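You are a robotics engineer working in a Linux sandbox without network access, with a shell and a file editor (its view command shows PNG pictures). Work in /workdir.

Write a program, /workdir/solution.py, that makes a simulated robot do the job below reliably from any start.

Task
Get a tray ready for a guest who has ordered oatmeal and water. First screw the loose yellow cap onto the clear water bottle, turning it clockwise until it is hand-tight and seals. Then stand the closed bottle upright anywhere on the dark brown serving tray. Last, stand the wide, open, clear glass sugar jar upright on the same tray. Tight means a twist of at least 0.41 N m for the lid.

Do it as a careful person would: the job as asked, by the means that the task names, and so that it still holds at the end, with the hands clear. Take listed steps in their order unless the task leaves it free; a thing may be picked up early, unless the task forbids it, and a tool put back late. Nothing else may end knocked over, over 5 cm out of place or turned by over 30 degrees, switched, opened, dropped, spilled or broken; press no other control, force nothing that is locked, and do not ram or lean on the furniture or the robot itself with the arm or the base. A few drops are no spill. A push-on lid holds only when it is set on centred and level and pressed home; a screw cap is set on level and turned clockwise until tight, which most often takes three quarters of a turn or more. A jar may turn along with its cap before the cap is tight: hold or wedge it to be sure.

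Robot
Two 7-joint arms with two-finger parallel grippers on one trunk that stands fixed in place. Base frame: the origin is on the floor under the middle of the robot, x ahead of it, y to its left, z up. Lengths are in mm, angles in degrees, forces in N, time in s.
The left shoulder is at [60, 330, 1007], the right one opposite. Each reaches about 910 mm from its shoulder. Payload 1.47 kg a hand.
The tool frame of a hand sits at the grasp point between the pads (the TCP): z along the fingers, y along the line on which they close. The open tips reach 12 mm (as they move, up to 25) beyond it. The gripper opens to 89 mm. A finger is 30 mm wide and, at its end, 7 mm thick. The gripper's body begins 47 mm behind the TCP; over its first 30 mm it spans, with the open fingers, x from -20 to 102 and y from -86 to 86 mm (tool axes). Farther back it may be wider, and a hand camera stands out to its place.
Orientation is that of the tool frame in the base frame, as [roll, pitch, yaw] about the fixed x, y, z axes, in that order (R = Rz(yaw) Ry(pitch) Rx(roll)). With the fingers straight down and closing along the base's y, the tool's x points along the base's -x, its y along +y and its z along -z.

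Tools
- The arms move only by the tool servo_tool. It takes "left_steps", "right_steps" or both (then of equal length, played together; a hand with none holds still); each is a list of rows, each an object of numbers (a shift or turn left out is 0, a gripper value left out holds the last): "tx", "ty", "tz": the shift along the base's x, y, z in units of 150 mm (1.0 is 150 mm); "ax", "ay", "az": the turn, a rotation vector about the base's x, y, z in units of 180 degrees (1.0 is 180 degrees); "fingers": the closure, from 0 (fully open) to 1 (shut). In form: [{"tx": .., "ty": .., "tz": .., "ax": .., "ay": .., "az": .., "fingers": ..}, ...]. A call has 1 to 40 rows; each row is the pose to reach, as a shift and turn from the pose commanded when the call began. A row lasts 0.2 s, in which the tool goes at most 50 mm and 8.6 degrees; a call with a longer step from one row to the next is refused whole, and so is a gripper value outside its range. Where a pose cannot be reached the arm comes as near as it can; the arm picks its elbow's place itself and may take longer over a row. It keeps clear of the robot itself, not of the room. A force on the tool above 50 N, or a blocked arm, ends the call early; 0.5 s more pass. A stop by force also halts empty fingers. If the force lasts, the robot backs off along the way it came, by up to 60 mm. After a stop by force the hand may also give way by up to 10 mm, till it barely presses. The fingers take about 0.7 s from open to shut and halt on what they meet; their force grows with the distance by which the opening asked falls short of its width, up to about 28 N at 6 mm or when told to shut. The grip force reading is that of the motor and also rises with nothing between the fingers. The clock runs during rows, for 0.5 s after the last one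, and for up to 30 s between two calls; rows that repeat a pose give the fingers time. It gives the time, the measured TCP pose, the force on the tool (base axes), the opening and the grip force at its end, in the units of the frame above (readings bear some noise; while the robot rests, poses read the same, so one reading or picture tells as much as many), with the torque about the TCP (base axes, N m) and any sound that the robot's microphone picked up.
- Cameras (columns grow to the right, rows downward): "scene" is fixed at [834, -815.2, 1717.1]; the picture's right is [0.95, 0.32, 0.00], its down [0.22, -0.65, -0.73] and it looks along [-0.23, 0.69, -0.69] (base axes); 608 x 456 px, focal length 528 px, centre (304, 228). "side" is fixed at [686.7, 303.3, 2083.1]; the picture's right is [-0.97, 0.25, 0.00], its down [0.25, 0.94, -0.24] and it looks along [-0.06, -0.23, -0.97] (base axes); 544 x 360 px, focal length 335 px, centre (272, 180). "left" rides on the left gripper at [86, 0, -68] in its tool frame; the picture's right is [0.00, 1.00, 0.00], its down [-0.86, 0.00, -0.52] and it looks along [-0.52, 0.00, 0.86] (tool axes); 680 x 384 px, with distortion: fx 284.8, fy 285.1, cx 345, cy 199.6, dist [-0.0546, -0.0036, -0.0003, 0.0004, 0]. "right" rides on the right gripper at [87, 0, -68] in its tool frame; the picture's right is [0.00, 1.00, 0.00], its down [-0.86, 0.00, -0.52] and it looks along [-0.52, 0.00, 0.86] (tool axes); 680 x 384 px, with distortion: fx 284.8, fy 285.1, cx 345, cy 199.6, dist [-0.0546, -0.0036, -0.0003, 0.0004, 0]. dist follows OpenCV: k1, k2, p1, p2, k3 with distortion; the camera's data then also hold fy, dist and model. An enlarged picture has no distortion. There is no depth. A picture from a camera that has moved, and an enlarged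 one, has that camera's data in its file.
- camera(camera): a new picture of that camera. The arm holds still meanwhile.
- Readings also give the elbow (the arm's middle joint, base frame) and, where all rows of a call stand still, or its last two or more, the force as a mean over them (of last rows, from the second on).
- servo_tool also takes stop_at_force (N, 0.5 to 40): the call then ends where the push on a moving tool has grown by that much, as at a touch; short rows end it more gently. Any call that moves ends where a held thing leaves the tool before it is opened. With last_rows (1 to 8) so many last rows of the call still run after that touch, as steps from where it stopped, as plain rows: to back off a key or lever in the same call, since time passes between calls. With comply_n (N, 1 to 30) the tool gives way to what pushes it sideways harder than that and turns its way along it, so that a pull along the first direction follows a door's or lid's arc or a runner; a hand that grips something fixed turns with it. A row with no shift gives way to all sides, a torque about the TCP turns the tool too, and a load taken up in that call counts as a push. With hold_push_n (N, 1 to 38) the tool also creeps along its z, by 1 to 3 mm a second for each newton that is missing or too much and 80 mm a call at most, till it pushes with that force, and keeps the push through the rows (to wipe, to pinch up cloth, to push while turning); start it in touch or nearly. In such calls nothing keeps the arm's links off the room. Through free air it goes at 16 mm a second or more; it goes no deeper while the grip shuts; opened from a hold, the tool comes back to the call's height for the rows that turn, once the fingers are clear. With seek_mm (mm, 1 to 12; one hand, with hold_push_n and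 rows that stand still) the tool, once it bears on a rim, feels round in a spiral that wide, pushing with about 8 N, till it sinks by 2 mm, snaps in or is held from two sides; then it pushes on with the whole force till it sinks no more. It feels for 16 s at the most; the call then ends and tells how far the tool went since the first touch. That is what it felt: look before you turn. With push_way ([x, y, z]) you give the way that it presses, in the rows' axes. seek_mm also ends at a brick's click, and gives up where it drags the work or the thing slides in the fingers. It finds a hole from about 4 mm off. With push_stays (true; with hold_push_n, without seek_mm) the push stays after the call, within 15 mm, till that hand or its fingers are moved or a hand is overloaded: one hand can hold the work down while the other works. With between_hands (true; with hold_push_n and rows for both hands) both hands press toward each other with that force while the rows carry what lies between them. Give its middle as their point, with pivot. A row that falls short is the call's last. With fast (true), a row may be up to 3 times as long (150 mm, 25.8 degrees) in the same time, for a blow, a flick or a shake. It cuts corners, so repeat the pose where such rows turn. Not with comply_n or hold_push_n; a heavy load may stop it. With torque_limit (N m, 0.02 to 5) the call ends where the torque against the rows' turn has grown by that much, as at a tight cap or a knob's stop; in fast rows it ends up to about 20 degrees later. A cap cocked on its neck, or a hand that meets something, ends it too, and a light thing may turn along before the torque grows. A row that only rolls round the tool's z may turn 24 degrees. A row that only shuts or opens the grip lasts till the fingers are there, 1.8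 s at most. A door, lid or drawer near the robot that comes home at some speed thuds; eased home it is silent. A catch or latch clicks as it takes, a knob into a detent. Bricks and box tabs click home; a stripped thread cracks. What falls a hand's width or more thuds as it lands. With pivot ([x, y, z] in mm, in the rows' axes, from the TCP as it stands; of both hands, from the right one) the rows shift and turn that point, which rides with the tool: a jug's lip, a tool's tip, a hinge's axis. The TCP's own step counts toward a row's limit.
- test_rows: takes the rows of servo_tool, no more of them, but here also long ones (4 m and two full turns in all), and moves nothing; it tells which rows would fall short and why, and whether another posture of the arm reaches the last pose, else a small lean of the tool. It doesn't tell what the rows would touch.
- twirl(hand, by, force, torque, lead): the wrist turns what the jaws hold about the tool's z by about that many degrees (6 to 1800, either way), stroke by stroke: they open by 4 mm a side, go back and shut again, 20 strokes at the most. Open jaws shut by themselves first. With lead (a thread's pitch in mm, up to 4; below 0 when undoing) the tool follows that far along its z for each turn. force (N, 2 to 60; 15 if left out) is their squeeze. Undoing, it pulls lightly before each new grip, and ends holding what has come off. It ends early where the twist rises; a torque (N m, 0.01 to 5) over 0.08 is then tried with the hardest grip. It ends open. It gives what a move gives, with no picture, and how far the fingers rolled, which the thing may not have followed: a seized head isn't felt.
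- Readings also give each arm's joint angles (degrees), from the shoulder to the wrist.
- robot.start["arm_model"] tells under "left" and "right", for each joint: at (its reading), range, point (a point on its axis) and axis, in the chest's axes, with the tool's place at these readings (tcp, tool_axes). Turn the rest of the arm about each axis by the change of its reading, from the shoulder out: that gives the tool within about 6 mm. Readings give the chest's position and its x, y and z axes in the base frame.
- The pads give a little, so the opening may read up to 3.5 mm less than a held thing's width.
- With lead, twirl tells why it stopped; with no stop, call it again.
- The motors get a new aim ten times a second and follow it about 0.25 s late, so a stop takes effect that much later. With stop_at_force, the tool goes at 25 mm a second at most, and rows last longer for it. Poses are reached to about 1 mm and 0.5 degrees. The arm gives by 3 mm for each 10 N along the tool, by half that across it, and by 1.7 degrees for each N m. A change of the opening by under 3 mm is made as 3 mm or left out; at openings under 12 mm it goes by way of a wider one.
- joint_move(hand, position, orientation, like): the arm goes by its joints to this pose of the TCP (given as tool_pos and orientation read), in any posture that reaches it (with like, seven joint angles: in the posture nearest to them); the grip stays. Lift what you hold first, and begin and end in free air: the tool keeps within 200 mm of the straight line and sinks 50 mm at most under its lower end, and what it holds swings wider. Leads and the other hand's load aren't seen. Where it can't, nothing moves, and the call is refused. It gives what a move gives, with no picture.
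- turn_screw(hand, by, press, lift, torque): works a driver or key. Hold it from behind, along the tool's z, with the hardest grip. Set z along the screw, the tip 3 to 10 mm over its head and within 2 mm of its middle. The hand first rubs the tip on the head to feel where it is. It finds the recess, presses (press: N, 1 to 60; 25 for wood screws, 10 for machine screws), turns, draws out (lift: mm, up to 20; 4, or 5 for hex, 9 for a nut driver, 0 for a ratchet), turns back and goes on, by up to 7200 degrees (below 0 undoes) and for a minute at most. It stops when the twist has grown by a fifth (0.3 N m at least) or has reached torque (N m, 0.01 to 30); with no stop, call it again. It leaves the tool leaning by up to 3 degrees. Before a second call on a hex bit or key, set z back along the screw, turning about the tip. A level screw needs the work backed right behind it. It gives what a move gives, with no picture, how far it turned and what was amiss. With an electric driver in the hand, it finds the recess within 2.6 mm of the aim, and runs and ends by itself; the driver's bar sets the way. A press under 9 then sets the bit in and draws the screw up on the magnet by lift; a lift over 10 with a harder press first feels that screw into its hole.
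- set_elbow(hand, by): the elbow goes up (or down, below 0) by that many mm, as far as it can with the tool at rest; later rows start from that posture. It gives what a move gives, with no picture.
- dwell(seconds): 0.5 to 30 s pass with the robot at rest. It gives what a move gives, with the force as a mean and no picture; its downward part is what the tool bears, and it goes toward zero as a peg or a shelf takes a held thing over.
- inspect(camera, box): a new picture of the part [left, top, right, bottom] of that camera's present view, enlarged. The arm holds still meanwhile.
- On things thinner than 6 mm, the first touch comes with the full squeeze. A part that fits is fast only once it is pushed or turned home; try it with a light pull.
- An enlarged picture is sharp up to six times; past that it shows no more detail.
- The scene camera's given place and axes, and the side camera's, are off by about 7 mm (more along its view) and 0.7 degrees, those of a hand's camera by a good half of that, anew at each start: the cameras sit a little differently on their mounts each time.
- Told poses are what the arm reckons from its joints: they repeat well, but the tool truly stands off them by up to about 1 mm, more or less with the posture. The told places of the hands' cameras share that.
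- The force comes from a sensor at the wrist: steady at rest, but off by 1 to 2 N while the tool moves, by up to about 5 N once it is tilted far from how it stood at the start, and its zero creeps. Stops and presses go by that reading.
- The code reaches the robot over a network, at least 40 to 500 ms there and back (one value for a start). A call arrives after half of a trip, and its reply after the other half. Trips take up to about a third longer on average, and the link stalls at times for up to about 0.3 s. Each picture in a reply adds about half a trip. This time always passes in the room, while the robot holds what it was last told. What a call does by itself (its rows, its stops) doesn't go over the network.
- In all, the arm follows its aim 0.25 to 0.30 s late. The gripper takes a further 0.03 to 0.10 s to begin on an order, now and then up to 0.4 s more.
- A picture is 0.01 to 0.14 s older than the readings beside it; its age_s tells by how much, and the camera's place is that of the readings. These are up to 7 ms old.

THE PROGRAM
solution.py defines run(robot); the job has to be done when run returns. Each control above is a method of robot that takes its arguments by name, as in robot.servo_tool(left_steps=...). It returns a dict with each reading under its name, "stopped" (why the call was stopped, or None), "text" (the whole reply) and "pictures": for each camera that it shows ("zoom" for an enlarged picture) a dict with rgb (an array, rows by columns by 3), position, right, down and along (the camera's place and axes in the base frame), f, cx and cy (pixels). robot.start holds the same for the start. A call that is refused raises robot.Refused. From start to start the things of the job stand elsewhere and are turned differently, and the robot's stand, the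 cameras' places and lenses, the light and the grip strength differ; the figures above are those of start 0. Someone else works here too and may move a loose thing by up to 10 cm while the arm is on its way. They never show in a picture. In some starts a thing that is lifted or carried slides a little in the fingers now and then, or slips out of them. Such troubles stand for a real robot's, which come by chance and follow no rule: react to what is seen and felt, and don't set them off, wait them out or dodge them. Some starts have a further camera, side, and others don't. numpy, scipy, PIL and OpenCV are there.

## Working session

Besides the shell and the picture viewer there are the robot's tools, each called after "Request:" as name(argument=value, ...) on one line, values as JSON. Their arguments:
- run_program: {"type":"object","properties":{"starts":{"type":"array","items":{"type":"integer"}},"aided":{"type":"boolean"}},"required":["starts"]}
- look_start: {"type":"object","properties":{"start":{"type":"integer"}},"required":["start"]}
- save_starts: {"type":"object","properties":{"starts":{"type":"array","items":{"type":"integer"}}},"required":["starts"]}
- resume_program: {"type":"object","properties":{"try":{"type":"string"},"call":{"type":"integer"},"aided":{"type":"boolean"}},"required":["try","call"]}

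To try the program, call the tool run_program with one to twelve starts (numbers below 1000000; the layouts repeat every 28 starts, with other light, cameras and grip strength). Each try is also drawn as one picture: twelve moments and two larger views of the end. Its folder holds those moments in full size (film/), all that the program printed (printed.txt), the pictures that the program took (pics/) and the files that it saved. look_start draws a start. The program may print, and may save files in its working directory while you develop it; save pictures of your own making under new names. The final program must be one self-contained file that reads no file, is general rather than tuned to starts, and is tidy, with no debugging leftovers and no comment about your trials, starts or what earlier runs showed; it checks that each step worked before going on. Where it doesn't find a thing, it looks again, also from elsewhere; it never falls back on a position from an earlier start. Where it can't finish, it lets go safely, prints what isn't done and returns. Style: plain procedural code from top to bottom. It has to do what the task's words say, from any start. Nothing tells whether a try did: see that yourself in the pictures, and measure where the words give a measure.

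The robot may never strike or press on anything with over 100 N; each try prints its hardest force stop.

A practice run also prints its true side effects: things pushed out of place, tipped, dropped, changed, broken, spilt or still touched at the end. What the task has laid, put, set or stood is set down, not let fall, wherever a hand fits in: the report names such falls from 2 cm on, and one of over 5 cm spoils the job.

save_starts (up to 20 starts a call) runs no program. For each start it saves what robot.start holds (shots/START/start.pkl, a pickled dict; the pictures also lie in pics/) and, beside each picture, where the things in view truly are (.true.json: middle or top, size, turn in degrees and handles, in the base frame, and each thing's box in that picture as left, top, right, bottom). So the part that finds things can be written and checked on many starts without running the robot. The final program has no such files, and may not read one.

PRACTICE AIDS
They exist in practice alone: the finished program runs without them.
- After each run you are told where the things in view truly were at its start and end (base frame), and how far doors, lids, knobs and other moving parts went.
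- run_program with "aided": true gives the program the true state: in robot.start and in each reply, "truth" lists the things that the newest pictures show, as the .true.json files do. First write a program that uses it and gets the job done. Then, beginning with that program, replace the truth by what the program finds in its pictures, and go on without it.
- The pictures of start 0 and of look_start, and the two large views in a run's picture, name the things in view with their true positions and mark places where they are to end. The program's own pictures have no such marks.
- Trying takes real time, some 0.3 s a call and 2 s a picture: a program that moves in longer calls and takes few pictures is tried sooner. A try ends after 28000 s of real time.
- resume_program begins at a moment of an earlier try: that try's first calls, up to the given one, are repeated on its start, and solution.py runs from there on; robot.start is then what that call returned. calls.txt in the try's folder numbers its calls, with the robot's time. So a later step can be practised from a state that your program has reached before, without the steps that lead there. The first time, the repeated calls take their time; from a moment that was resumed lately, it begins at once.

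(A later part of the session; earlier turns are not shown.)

```bash
cd /workdir; cat > summ.py <<'E'
import pickle,json,glob,os,sys
import numpy as np
for s in sorted(int(x) for x in os.listdir('shots')):
    d=pickle.load(open(f'shots/{s}/start.pkl','rb'))
    T={}
    for f in glob.glob(f'shots/{s}/pics/*.true.json'):
        for t in json.load(open(f))['things']:
            if t['name'] not in T or t['centre'][2]>T[t['name']]['centre'][2]: T[t['name']]=t
    print(s,list(d['pictures']), 'scene',d['pictures']['scene']['position'],d['pictures']['scene']['f'],d['pictures']['scene']['rgb'].shape, d['chest position'], d['left_tool_pos'],d['right_tool_pos'])
    for n,t in sorted(T.items()): print('     ',n,t['centre'],t['size'],t['yaw'],t['tilt'],t['foot_top_z'])
E
python3 summ.py
```

```text
0 ['scene', 'right', 'left', 'side'] scene [ 834.  -815.2 1717.1] 528.3 (456, 608, 3) [0.0, 0.0, 1007.0] [352.4, 170.5, 1230.6] [347.3, -180.7, 1215.3]
      brown sugar jar [736.0, -426.0, 990.0] [120.0, 116.0, 110.0] -146.0 0 [935.0, 1045.0]
      foam bowl [749.0, -200.0, 1041.0] [148.0, 148.0, 45.0] -6.0 180 [1018.0, 1063.0]
      lid [556.0, -116.0, 871.0] [32.0, 32.0, 13.0] 179.0 0 [865.0, 878.0]
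      serving tray [692.0, 259.0, 874.0] [400.0, 300.0, 18.0] 87.0 0 [865.0, 883.0]
      water bottle [677.0, -16.0, 971.0] [64.0, 64.0, 213.0] -176.0 0 [865.0, 1078.0]
1 ['scene', 'right', 'left', 'side'] scene [ -14.1   20.1 1508.6] 229.3 (456, 608, 3) [0.1, -0.0, 1007.0] [374.5, 116.2, 1211.7] [287.8, -141.5, 1279.6]
      brown sugar jar [773.0, -391.0, 984.0] [120.0, 116.0, 110.0] -105.0 0 [929.0, 1039.0]
      serving tray [668.0, 264.0, 868.0] [400.0, 300.0, 18.0] -91.0 0 [859.0, 877.0]
      water bottle [545.0, -179.0, 965.0] [64.0, 64.0, 213.0] -102.0 0 [859.0, 1072.0]
2 ['scene', 'right', 'left', 'side'] scene [  947.  -1051.8  1831.5] 626.4 (456, 608, 3) [0.1, 0.1, 1006.9] [325.8, 217.2, 1274.1] [373.8, -115.1, 1181.4]
      brown sugar jar [772.0, -345.0, 983.0] [120.0, 116.0, 110.0] 64.0 0 [928.0, 1038.0]
      foam bowl [787.0, -106.0, 1033.0] [148.0, 148.0, 45.0] -3.0 180 [1011.0, 1056.0]
      lid [589.0, -34.0, 864.0] [32.0, 32.0, 13.0] -178.0 0 [858.0, 871.0]
      serving tray [640.0, 425.0, 867.0] [400.0, 300.0, 18.0] 87.0 0 [858.0, 876.0]
      water bottle [699.0, 89.0, 964.0] [64.0, 64.0, 213.0] -3.0 0 [858.0, 1071.0]
3 ['scene', 'right', 'left', 'side'] scene [ 876.7 1017.4 2001.5] 595.3 (456, 608, 3) [-0.2, 0.0, 1007.2] [368.8, 132.0, 1198.1] [341.7, -190.9, 1248.4]
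      brown sugar jar [665.0, -495.0, 999.0] [120.0, 116.0, 110.0] 12.0 0 [944.0, 1054.0]
      foam bowl [719.0, -268.0, 1050.0] [148.0, 148.0, 45.0] -12.0 180 [1028.0, 1073.0]
      lid [536.0, -165.0, 881.0] [32.0, 32.0, 13.0] 173.0 0 [874.0, 887.0]
      serving tray [692.0, 275.0, 883.0] [400.0, 300.0, 18.0] 82.0 0 [874.0, 892.0]
      water bottle [674.0, -61.0, 981.0] [64.0, 64.0, 213.0] -164.0 0 [874.0, 1087.0]
4 ['scene', 'right', 'left', 'side'] scene [ 483.9  979.5 1693.1] 587.9 (456, 608, 3) [-0.1, -0.1, 1006.9] [374.3, 114.9, 1239.2] [301.2, -109.4, 1280.4]
      brown sugar jar [697.0, -487.0, 992.0] [120.0, 116.0, 110.0] -179.0 0 [937.0, 1047.0]
      serving tray [741.0, 361.0, 876.0] [400.0, 300.0, 18.0] -79.0 0 [867.0, 885.0]
      water bottle [731.0, -69.0, 974.0] [64.0, 64.0, 213.0] -126.0 0 [867.0, 1080.0]
5 ['scene', 'right', 'left', 'side'] scene [1000.2 -570.8 1824.8] 510.3 (456, 608, 3) [-0.2, -0.0, 1006.9] [350.6, 174.2, 1230.8] [377.4, -102.8, 1232.5]
      brown sugar jar [824.0, -325.0, 981.0] [120.0, 116.0, 110.0] -81.0 0 [925.0, 1036.0]
      lid [590.0, -75.0, 862.0] [32.0, 32.0, 13.0] -178.0 0 [855.0, 868.0]
      serving tray [697.0, 374.0, 864.0] [400.0, 300.0, 18.0] -10.0 0 [855.0, 873.0]
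      water bottle [687.0, 12.0, 962.0] [64.0, 64.0, 213.0] 53.0 0 [855.0, 1068.0]
6 ['scene', 'right', 'left', 'side'] scene [ 174.  -528.1 1913. ] 626.4 (456, 608, 3) [-0.2, 0.0, 1007.0] [302.7, 104.9, 1280.8] [355.2, -165.3, 1246.4]
      brown sugar jar [714.0, -356.0, 997.0] [120.0, 116.0, 110.0] 62.0 0 [942.0, 1052.0]
      foam bowl [722.0, -165.0, 1048.0] [148.0, 148.0, 45.0] -6.0 180 [1026.0, 1071.0]
      lid [527.0, -83.0, 879.0] [32.0, 32.0, 13.0] 180.0 0 [872.0, 885.0]
      serving tray [620.0, 419.0, 881.0] [400.0, 300.0, 18.0] -109.0 0 [872.0, 890.0]
      water bottle [516.0, -160.0, 979.0] [64.0, 64.0, 213.0] -62.0 0 [872.0, 1085.0]
7 ['scene', 'right', 'left', 'side'] scene [  581.4 -1100.3  1892. ] 626.4 (456, 608, 3) [-0.1, 0.0, 1007.0] [346.6, 182.4, 1214.3] [295.8, -123.6, 1284.7]
      brown sugar jar [785.0, -400.0, 991.0] [120.0, 116.0, 110.0] -74.0 0 [936.0, 1046.0]
      serving tray [630.0, 348.0, 875.0] [400.0, 300.0, 18.0] 87.0 0 [866.0, 884.0]
      water bottle [554.0, 10.0, 972.0] [64.0, 64.0, 213.0] 90.0 0 [866.0, 1079.0]
8 ['scene', 'right', 'left', 'side'] scene [ 671.3  789.8 1724. ] 467.9 (456, 608, 3) [-0.0, 0.0, 1006.9] [307.8, 89.2, 1261.7] [343.1, -188.0, 1228.0]
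      brown sugar jar [724.0, -437.0, 982.0] [120.0, 116.0, 110.0] -162.0 0 [927.0, 1037.0]
      lid [565.0, -144.0, 863.0] [32.0, 32.0, 13.0] 174.0 0 [857.0, 870.0]
      serving tray [698.0, 269.0, 866.0] [400.0, 300.0, 18.0] -10.0 0 [857.0, 875.0]
      water bottle [611.0, -79.0, 963.0] [64.0, 64.0, 213.0] -172.0 0 [857.0, 1070.0]
9 ['scene', 'right', 'left', 'side'] scene [ 301.   803.4 1812.3] 541.3 (456, 608, 3) [0.1, -0.2, 1007.0] [370.7, 126.0, 1183.6] [306.7, -93.9, 1253.8]
      brown sugar jar [761.0, -401.0, 985.0] [120.0, 116.0, 110.0] 122.0 0 [930.0, 1040.0]
      lid [565.0, -126.0, 866.0] [32.0, 32.0, 13.0] -173.0 0 [860.0, 873.0]
      serving tray [610.0, 326.0, 869.0] [400.0, 300.0, 18.0] -113.0 0 [860.0, 878.0]
      water bottle [730.0, -16.0, 966.0] [64.0, 64.0, 213.0] 153.0 0 [860.0, 1073.0]
10 ['scene', 'right', 'left', 'side'] scene [ 350.4 -581.6 1911. ] 480.2 (456, 608, 3) [-0.0, -0.0, 1007.0] [285.4, 144.9, 1295.1] [364.7, -143.1, 1225.6]
      brown sugar jar [717.0, -363.0, 998.0] [120.0, 116.0, 110.0] 132.0 0 [943.0, 1053.0]
      foam bowl [739.0, -167.0, 1049.0] [148.0, 148.0, 45.0] -7.0 180 [1027.0, 1072.0]
      lid [546.0, -82.0, 880.0] [32.0, 32.0, 13.0] 178.0 0 [873.0, 886.0]
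      serving tray [648.0, 369.0, 882.0] [400.0, 300.0, 18.0] -93.0 0 [873.0, 891.0]
      water bottle [698.0, 29.0, 980.0] [64.0, 64.0, 213.0] -62.0 0 [873.0, 1086.0]
11 ['scene', 'right', 'left', 'side'] scene [ 769.4  614.8 1869.5] 434.1 (456, 608, 3) [-0.2, -0.1, 1007.0] [287.0, 141.9, 1294.7] [358.7, -157.6, 1215.9]
      brown sugar jar [739.0, -330.0, 983.0] [120.0, 116.0, 110.0] 17.0 0 [928.0, 1038.0]
      foam bowl [747.0, -156.0, 1034.0] [148.0, 148.0, 45.0] -8.0 180 [1011.0, 1056.0]
      lid [555.0, -69.0, 864.0] [32.0, 32.0, 13.0] 178.0 0 [858.0, 871.0]
      serving tray [681.0, 254.0, 867.0] [400.0, 300.0, 18.0] -176.0 0 [858.0, 876.0]
      water bottle [721.0, 16.0, 964.0] [64.0, 64.0, 213.0] 43.0 0 [858.0, 1071.0]
12 ['scene', 'right', 'left', 'side'] scene [ 929.5  712.9 1711.5] 393.1 (456, 608, 3) [-0.1, -0.1, 1007.1] [381.6, 87.7, 1196.3] [337.1, -198.7, 1222.5]
      brown sugar jar [673.0, -445.0, 997.0] [120.0, 116.0, 110.0] -64.0 0 [942.0, 1052.0]
      foam bowl [719.0, -207.0, 1048.0] [148.0, 148.0, 45.0] -8.0 180 [1025.0, 1071.0]
      lid [527.0, -119.0, 879.0] [32.0, 32.0, 13.0] 178.0 0 [872.0, 885.0]
      serving tray [644.0, 235.0, 881.0] [400.0, 300.0, 18.0] -98.0 0 [872.0, 890.0]
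      water bottle [533.0, -214.0, 979.0] [64.0, 64.0, 213.0] 95.0 0 [872.0, 1085.0]
13 ['scene', 'right', 'left', 'side'] scene [  97.5  567.1 1954.2] 626.4 (456, 608, 3) [0.0, 0.2, 1007.0] [276.9, 161.7, 1295.7] [387.9, -56.1, 1196.5]
      brown sugar jar [767.0, -291.0, 998.0] [120.0, 116.0, 110.0] 96.0 0 [943.0, 1053.0]
      foam bowl [799.0, -127.0, 1049.0] [148.0, 148.0, 45.0] 0.0 180 [1026.0, 1071.0]
      lid [598.0, -65.0, 879.0] [32.0, 32.0, 13.0] -175.0 0 [873.0, 886.0]
      serving tray [657.0, 457.0, 882.0] [400.0, 300.0, 18.0] 16.0 0 [873.0, 891.0]
      water bottle [626.0, 102.0, 979.0] [64.0, 64.0, 213.0] -96.0 0 [873.0, 1086.0]
14 ['scene', 'right', 'left', 'side'] scene [  64.7  741.  1846.9] 569.7 (456, 608, 3) [0.0, 0.0, 1006.9] [325.6, 217.2, 1278.1] [318.4, -41.4, 1269.6]
      brown sugar jar [812.0, -323.0, 981.0] [120.0, 116.0, 110.0] 161.0 0 [926.0, 1036.0]
      serving tray [671.0, 460.0, 865.0] [400.0, 300.0, 18.0] -69.0 0 [856.0, 874.0]
      water bottle [755.0, 96.0, 962.0] [64.0, 64.0, 213.0] -82.0 0 [856.0, 1069.0]
15 ['scene', 'right', 'left', 'side'] scene [ 677.6  677.5 1855.3] 410.8 (456, 608, 3) [-0.0, 0.1, 1007.0] [347.6, 181.4, 1235.0] [286.2, -143.8, 1308.8]
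      brown sugar jar [757.0, -362.0, 983.0] [120.0, 116.0, 110.0] 33.0 0 [927.0, 1038.0]
      serving tray [641.0, 297.0, 866.0] [400.0, 300.0, 18.0] 1.0 0 [857.0, 875.0]
      water bottle [685.0, -17.0, 964.0] [64.0, 64.0, 213.0] -156.0 0 [857.0, 1070.0]
16 ['scene', 'right', 'left', 'side'] scene [ 772.5 -855.  1656.5] 531.0 (456, 608, 3) [-0.1, 0.1, 1007.1] [320.0, 225.8, 1280.9] [385.3, -71.6, 1181.9]
      brown sugar jar [688.0, -396.0, 983.0] [120.0, 116.0, 110.0] -111.0 0 [928.0, 1038.0]
      foam bowl [719.0, -160.0, 1034.0] [148.0, 148.0, 45.0] -7.0 180 [1011.0, 1056.0]
      lid [527.0, -74.0, 864.0] [32.0, 32.0, 13.0] 178.0 0 [858.0, 871.0]
      serving tray [659.0, 424.0, 867.0] [400.0, 300.0, 18.0] -46.0 0 [858.0, 876.0]
      water bottle [580.0, 43.0, 964.0] [64.0, 64.0, 213.0] -16.0 0 [858.0, 1071.0]
17 ['scene', 'right', 'left', 'side'] scene [ 658.4 -555.9 1996.5] 461.6 (456, 608, 3) [0.2, 0.0, 1007.2] [265.9, 178.8, 1296.3] [309.8, -84.2, 1275.2]
      brown sugar jar [783.0, -353.0, 998.0] [120.0, 116.0, 110.0] 169.0 0 [943.0, 1053.0]
      serving tray [695.0, 365.0, 882.0] [400.0, 300.0, 18.0] 43.0 0 [873.0, 891.0]
      water bottle [562.0, 52.0, 979.0] [64.0, 64.0, 213.0] 70.0 0 [873.0, 1086.0]
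18 ['scene', 'right', 'left', 'side'] scene [ 102.3 1244.5 1771.8] 626.4 (456, 608, 3) [-0.1, -0.1, 1007.1] [322.1, 223.4, 1289.3] [309.3, -83.7, 1283.3]
      brown sugar jar [674.0, -346.0, 987.0] [120.0, 116.0, 110.0] 170.0 0 [932.0, 1042.0]
      serving tray [650.0, 403.0, 871.0] [400.0, 300.0, 18.0] 168.0 0 [862.0, 880.0]
      water bottle [615.0, 76.0, 969.0] [64.0, 64.0, 213.0] -115.0 0 [862.0, 1075.0]
19 ['scene', 'right', 'left', 'side'] scene [ 201.1  961.2 1754.3] 601.8 (456, 608, 3) [0.0, -0.1, 1007.0] [325.2, 218.8, 1239.5] [385.8, -68.2, 1178.9]
      brown sugar jar [727.0, -308.0, 980.0] [120.0, 116.0, 110.0] -73.0 0 [925.0, 1035.0]
      foam bowl [744.0, -87.0, 1031.0] [148.0, 148.0, 45.0] 0.0 180 [1008.0, 1053.0]
      lid [542.0, -26.0, 861.0] [32.0, 32.0, 13.0] -175.0 0 [855.0, 868.0]
      serving tray [590.0, 499.0, 864.0] [400.0, 300.0, 18.0] 105.0 0 [855.0, 873.0]
      water bottle [721.0, 154.0, 961.0] [64.0, 64.0, 213.0] -109.0 0 [855.0, 1068.0]
20 ['scene', 'right', 'left', 'side'] scene [ 606.2  720.3 1947.5] 461.6 (456, 608, 3) [0.0, -0.0, 1007.2] [296.3, 121.1, 1262.4] [301.9, -107.1, 1289.4]
      brown sugar jar [708.0, -364.0, 993.0] [120.0, 116.0, 110.0] 106.0 0 [938.0, 1048.0]
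      serving tray [690.0, 354.0, 877.0] [400.0, 300.0, 18.0] -164.0 0 [868.0, 886.0]
      water bottle [591.0, 9.0, 974.0] [64.0, 64.0, 213.0] 45.0 0 [868.0, 1081.0]
21 ['scene', 'right', 'left', 'side'] scene [ 812.  1012.1 1616.2] 430.4 (456, 608, 3) [-0.1, -0.1, 1007.0] [262.7, 183.2, 1299.7] [382.9, -82.6, 1189.2]
      brown sugar jar [804.0, -368.0, 990.0] [120.0, 116.0, 110.0] 154.0 0 [935.0, 1045.0]
      foam bowl [777.0, -139.0, 1041.0] [148.0, 148.0, 45.0] -3.0 180 [1019.0, 1064.0]
      lid [579.0, -69.0, 872.0] [32.0, 32.0, 13.0] -177.0 0 [865.0, 878.0]
      serving tray [677.0, 426.0, 874.0] [400.0, 300.0, 18.0] -86.0 0 [865.0, 883.0]
      water bottle [593.0, 143.0, 972.0] [64.0, 64.0, 213.0] 167.0 0 [865.0, 1078.0]
22 ['scene', 'right', 'left', 'side'] scene [ 923.5  534.7 1872.4] 427.0 (456, 608, 3) [-0.1, -0.1, 1006.8] [301.0, 109.2, 1270.3] [363.7, -145.6, 1255.4]
      brown sugar jar [700.0, -464.0, 997.0] [120.0, 116.0, 110.0] 0.0 0 [942.0, 1052.0]
      foam bowl [736.0, -228.0, 1048.0] [148.0, 148.0, 45.0] -8.0 180 [1026.0, 1071.0]
      lid [545.0, -139.0, 879.0] [32.0, 32.0, 13.0] 177.0 0 [872.0, 885.0]
      serving tray [663.0, 236.0, 881.0] [400.0, 300.0, 18.0] -93.0 0 [872.0, 890.0]
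      water bottle [636.0, -46.0, 979.0] [64.0, 64.0, 213.0] 144.0 0 [872.0, 1085.0]
23 ['scene', 'right', 'left', 'side'] scene [ 211.3 -537.  1790.5] 626.4 (456, 608, 3) [-0.0, -0.1, 1007.0] [316.0, 230.5, 1218.1] [308.5, -84.3, 1277.0]
      brown sugar jar [754.0, -263.0, 989.0] [120.0, 116.0, 110.0] 0.0 0 [934.0, 1044.0]
      serving tray [550.0, 491.0, 873.0] [400.0, 300.0, 18.0] 100.0 0 [864.0, 882.0]
      water bottle [597.0, 69.0, 971.0] [64.0, 64.0, 213.0] -72.0 0 [864.0, 1077.0]
24 ['scene', 'right', 'left', 'side'] scene [ 503.9  889.6 1828.9] 470.5 (456, 608, 3) [0.2, -0.1, 1007.0] [270.9, 171.1, 1292.1] [384.7, -72.2, 1189.6]
      brown sugar jar [737.0, -312.0, 990.0] [120.0, 116.0, 110.0] 107.0 0 [935.0, 1045.0]
      foam bowl [758.0, -85.0, 1041.0] [148.0, 148.0, 45.0] 1.0 180 [1019.0, 1064.0]
      lid [555.0, -27.0, 872.0] [32.0, 32.0, 13.0] -174.0 0 [865.0, 878.0]
      serving tray [606.0, 420.0, 874.0] [400.0, 300.0, 18.0] -10.0 0 [865.0, 883.0]
      water bottle [664.0, 62.0, 972.0] [64.0, 64.0, 213.0] 1.0 0 [865.0, 1078.0]
25 ['scene', 'right', 'left', 'side'] scene [  41.1 -578.  2302.3] 626.4 (456, 608, 3) [-0.1, -0.0, 1007.1] [300.0, 112.6, 1295.1] [345.9, -182.8, 1262.8]
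      brown sugar jar [889.0, -425.0, 995.0] [120.0, 116.0, 110.0] -71.0 0 [940.0, 1050.0]
      serving tray [714.0, 423.0, 879.0] [400.0, 300.0, 18.0] 101.0 0 [870.0, 888.0]
      water bottle [659.0, -258.0, 977.0] [64.0, 64.0, 213.0] -42.0 0 [870.0, 1083.0]
26 ['scene', 'right', 'left', 'side'] scene [ 357.6  885.3 1645.3] 545.1 (456, 608, 3) [0.0, 0.0, 1007.0] [382.3, 85.4, 1183.4] [286.1, -144.1, 1302.3]
      brown sugar jar [738.0, -457.0, 985.0] [120.0, 116.0, 110.0] -86.0 0 [930.0, 1040.0]
      lid [542.0, -137.0, 866.0] [32.0, 32.0, 13.0] 175.0 0 [860.0, 873.0]
      serving tray [695.0, 261.0, 869.0] [400.0, 300.0, 18.0] -35.0 0 [860.0, 878.0]
      water bottle [516.0, -210.0, 966.0] [64.0, 64.0, 213.0] -159.0 0 [860.0, 1073.0]
27 ['scene', 'right', 'left', 'side'] scene [  308.5 -1209.8  2270.8] 626.4 (456, 608, 3) [-0.2, -0.1, 1007.0] [316.7, 230.4, 1287.6] [377.9, -102.3, 1234.9]
      brown sugar jar [807.0, -258.0, 997.0] [120.0, 116.0, 110.0] 134.0 0 [942.0, 1052.0]
      foam bowl [783.0, -62.0, 1048.0] [148.0, 148.0, 45.0] 0.0 180 [1025.0, 1070.0]
      lid [581.0, -2.0, 878.0] [32.0, 32.0, 13.0] -174.0 0 [872.0, 885.0]
      serving tray [640.0, 438.0, 881.0] [400.0, 300.0, 18.0] -166.0 0 [872.0, 890.0]
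      water bottle [586.0, 77.0, 978.0] [64.0, 64.0, 213.0] -57.0 0 [872.0, 1085.0]
28 ['scene', 'right', 'left', 'side'] scene [ 667.  -724.3 1868.4] 473.1 (456, 608, 3) [-0.0, -0.0, 1007.0] [371.8, 123.0, 1241.3] [348.9, -177.5, 1198.5]
      brown sugar jar [736.0, -426.0, 999.0] [120.0, 116.0, 110.0] -146.0 0 [944.0, 1054.0]
      foam bowl [749.0, -200.0, 1050.0] [148.0, 148.0, 45.0] -6.0 180 [1028.0, 1073.0]
      lid [556.0, -116.0, 881.0] [32.0, 32.0, 13.0] 179.0 0 [874.0, 887.0]
      serving tray [692.0, 259.0, 883.0] [400.0, 300.0, 18.0] 87.0 0 [874.0, 892.0]
      water bottle [677.0, -16.0, 981.0] [64.0, 64.0, 213.0] -176.0 0 [874.0, 1087.0]
29 ['scene', 'right', 'left', 'side'] scene [ -44.1 1014.9 1760.7] 626.4 (456, 608, 3) [0.2, -0.2, 1006.9] [297.1, 119.5, 1303.4] [294.7, -126.0, 1274.6]
      brown sugar jar [773.0, -391.0, 989.0] [120.0, 116.0, 110.0] -105.0 0 [934.0, 1044.0]
      serving tray [668.0, 264.0, 873.0] [400.0, 300.0, 18.0] -91.0 0 [864.0, 882.0]
      water bottle [545.0, -179.0, 970.0] [64.0, 64.0, 213.0] -102.0 0 [864.0, 1077.0]
30 ['scene', 'right', 'left', 'side'] scene [ 786.8 -726.5 1745.5] 475.6 (456, 608, 3) [0.0, 0.0, 1007.0] [336.4, 200.2, 1253.6] [373.7, -117.0, 1192.9]
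      brown sugar jar [772.0, -345.0, 994.0] [120.0, 116.0, 110.0] 64.0 0 [939.0, 1049.0]
      foam bowl [787.0, -106.0, 1045.0] [148.0, 148.0, 45.0] -3.0 180 [1022.0, 1067.0]
      lid [589.0, -34.0, 875.0] [32.0, 32.0, 13.0] -178.0 0 [869.0, 882.0]
      serving tray [640.0, 425.0, 878.0] [400.0, 300.0, 18.0] 87.0 0 [869.0, 887.0]
      water bottle [699.0, 89.0, 975.0] [64.0, 64.0, 213.0] -3.0 0 [869.0, 1082.0]
31 ['scene', 'right', 'left', 'side'] scene [ 954.9 1080.5 1883.7] 577.3 (456, 608, 3) [-0.1, 0.0, 1007.0] [373.5, 117.0, 1217.5] [289.9, -136.1, 1302.6]
      brown sugar jar [665.0, -495.0, 997.0] [120.0, 116.0, 110.0] 12.0 0 [942.0, 1052.0]
      serving tray [692.0, 275.0, 881.0] [400.0, 300.0, 18.0] 82.0 0 [872.0, 890.0]
      water bottle [674.0, -61.0, 978.0] [64.0, 64.0, 213.0] -164.0 0 [872.0, 1085.0]
32 ['scene', 'right', 'left', 'side'] scene [ 523.1  840.9 1890.3] 491.8 (456, 608, 3) [0.0, -0.0, 1007.1] [292.9, 129.2, 1283.7] [298.4, -118.0, 1304.2]
      brown sugar jar [698.0, -486.0, 993.0] [120.0, 116.0, 110.0] -179.0 0 [938.0, 1048.0]
      serving tray [741.0, 361.0, 877.0] [400.0, 300.0, 18.0] -79.0 0 [868.0, 886.0]
      water bottle [731.0, -69.0, 974.0] [64.0, 64.0, 213.0] -126.0 0 [868.0, 1081.0]
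33 ['scene', 'right', 'left', 'side'] scene [ 937.4 -587.5 1843.3] 497.4 (456, 608, 3) [-0.1, 0.1, 1006.9] [350.0, 175.8, 1211.6] [373.2, -119.2, 1217.7]
      brown sugar jar [824.0, -325.0, 986.0] [120.0, 116.0, 110.0] -81.0 0 [931.0, 1041.0]
      lid [590.0, -75.0, 867.0] [32.0, 32.0, 13.0] -178.0 0 [861.0, 874.0]
      serving tray [697.0, 374.0, 870.0] [400.0, 300.0, 18.0] -10.0 0 [861.0, 879.0]
      water bottle [687.0, 12.0, 967.0] [64.0, 64.0, 213.0] 53.0 0 [861.0, 1074.0]
34 ['scene', 'right', 'left', 'side'] scene [ 210.8 -586.5 1875.5] 582.3 (456, 608, 3) [0.1, 0.0, 1007.1] [352.8, 169.6, 1252.1] [288.1, -139.9, 1281.8]
      brown sugar jar [714.0, -356.0, 993.0] [120.0, 116.0, 110.0] 62.0 0 [938.0, 1048.0]
      serving tray [620.0, 419.0, 877.0] [400.0, 300.0, 18.0] -109.0 0 [868.0, 886.0]
      water bottle [516.0, -160.0, 974.0] [64.0, 64.0, 213.0] -62.0 0 [868.0, 1081.0]
35 ['scene', 'right', 'left', 'side'] scene [ 663.  -551.7 1945.6] 420.2 (456, 608, 3) [-0.1, 0.1, 1007.0] [358.3, 157.8, 1186.4] [305.9, -95.7, 1250.2]
      brown sugar jar [785.0, -400.0, 987.0] [120.0, 116.0, 110.0] -74.0 0 [932.0, 1042.0]
      serving tray [630.0, 348.0, 871.0] [400.0, 300.0, 18.0] 87.0 0 [862.0, 880.0]
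      water bottle [554.0, 10.0, 969.0] [64.0, 64.0, 213.0] 90.0 0 [862.0, 1075.0]
36 ['scene', 'right', 'left', 'side'] scene [ 788.8 -868.8 1664.9] 544.0 (456, 608, 3) [0.1, -0.1, 1007.0] [376.6, 108.1, 1186.6] [358.9, -155.1, 1262.4]
      brown sugar jar [724.0, -437.0, 988.0] [120.0, 116.0, 110.0] -162.0 0 [933.0, 1043.0]
      lid [565.0, -144.0, 869.0] [32.0, 32.0, 13.0] 174.0 0 [863.0, 876.0]
      serving tray [698.0, 269.0, 872.0] [400.0, 300.0, 18.0] -10.0 0 [863.0, 881.0]
      water bottle [611.0, -79.0, 969.0] [64.0, 64.0, 213.0] -172.0 0 [863.0, 1076.0]
37 ['scene', 'right', 'left', 'side'] scene [ 433.4  900.6 1736.3] 476.6 (456, 608, 3) [0.1, -0.3, 1007.0] [368.3, 132.6, 1217.4] [355.1, -165.6, 1225.4]
      brown sugar jar [761.0, -401.0, 986.0] [120.0, 116.0, 110.0] 122.0 0 [930.0, 1041.0]
      lid [565.0, -126.0, 867.0] [32.0, 32.0, 13.0] -173.0 0 [860.0, 873.0]
      serving tray [610.0, 326.0, 869.0] [400.0, 300.0, 18.0] -113.0 0 [860.0, 878.0]
      water bottle [730.0, -16.0, 967.0] [64.0, 64.0, 213.0] 153.0 0 [860.0, 1073.0]
38 ['scene', 'right', 'left', 'side'] scene [ 473.  -610.8 1903.6] 457.3 (456, 608, 3) [0.1, 0.0, 1007.0] [269.9, 170.6, 1288.9] [375.7, -110.5, 1188.7]
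      brown sugar jar [717.0, -363.0, 990.0] [120.0, 116.0, 110.0] 132.0 0 [935.0, 1045.0]
      foam bowl [739.0, -167.0, 1040.0] [148.0, 148.0, 45.0] -7.0 180 [1018.0, 1063.0]
      lid [546.0, -82.0, 871.0] [32.0, 32.0, 13.0] 178.0 0 [865.0, 878.0]
      serving tray [648.0, 369.0, 874.0] [400.0, 300.0, 18.0] -93.0 0 [865.0, 883.0]
      water bottle [698.0, 29.0, 971.0] [64.0, 64.0, 213.0] -62.0 0 [865.0, 1078.0]
39 ['scene', 'right', 'left', 'side'] scene [ 930.1  574.4 1857.1] 396.9 (456, 608, 3) [-0.0, -0.0, 1006.8] [368.8, 130.9, 1223.8] [291.0, -134.7, 1281.3]
      brown sugar jar [739.0, -329.0, 997.0] [120.0, 116.0, 110.0] 17.0 0 [942.0, 1052.0]
      lid [555.0, -69.0, 879.0] [32.0, 32.0, 13.0] 178.0 0 [872.0, 885.0]
      serving tray [681.0, 254.0, 881.0] [400.0, 300.0, 18.0] -176.0 0 [872.0, 890.0]
      water bottle [721.0, 16.0, 979.0] [64.0, 64.0, 213.0] 43.0 0 [872.0, 1085.0]
```

```bash
cd /workdir; mkdir -p v; cat > mont.py <<'E'
import sys,cv2,numpy as np
def mont(ims,cols,out,labels=None,scale=1.0):
    h=max(i.shape[0] for i in ims);w=max(i.shape[1] for i in ims)
    rows=(len(ims)+cols-1)//cols
    M=np.zeros((rows*h,cols*w,3),np.uint8)
    for k,i in enumerate(ims):
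        i=i.copy()
        if labels: 
            cv2.putText(i,str(labels[k]),(4,16),0,0.55,(0,0,0),3);cv2.putText(i,str(labels[k]),(4,16),0,0.55,(0,255,255),1)
        M[k//cols*h:k//cols*h+i.shape[0],k%cols*w:k%cols*w+i.shape[1]]=i
    if scale!=1: M=cv2.resize(M,None,fx=scale,fy=scale,interpolation=cv2.INTER_AREA)
    cv2.imwrite(out,M)
if __name__=='__main__':
    out,cols,scale=sys.argv[1],int(sys.argv[2]),float(sys.argv[3]);fs=sys.argv[4:]
    mont([cv2.imread(f) for f in fs],cols,out,['/'.join(x for x in f.split('/')[1:] if x!='pics')[:-4] for f in fs],scale)
E
python3 mont.py v/a.png 3 1 shots/{0,1,2,3,4,5,6,7,8}/pics/000_scene.png
python3 mont.py v/b.png 3 1 shots/{9,10,11,12,13,14,15,16,17}/pics/000_scene.png
python3 mont.py v/c.png 3 1 shots/{19,20,21,22,23,24,25,26,27}/pics/000_scene.png
python3 mont.py v/d.png 3 1 shots/{0,1,2,3,4,5,6,7,8,25,26,12}/pics/000_side.png

```

```text
(no output)
```

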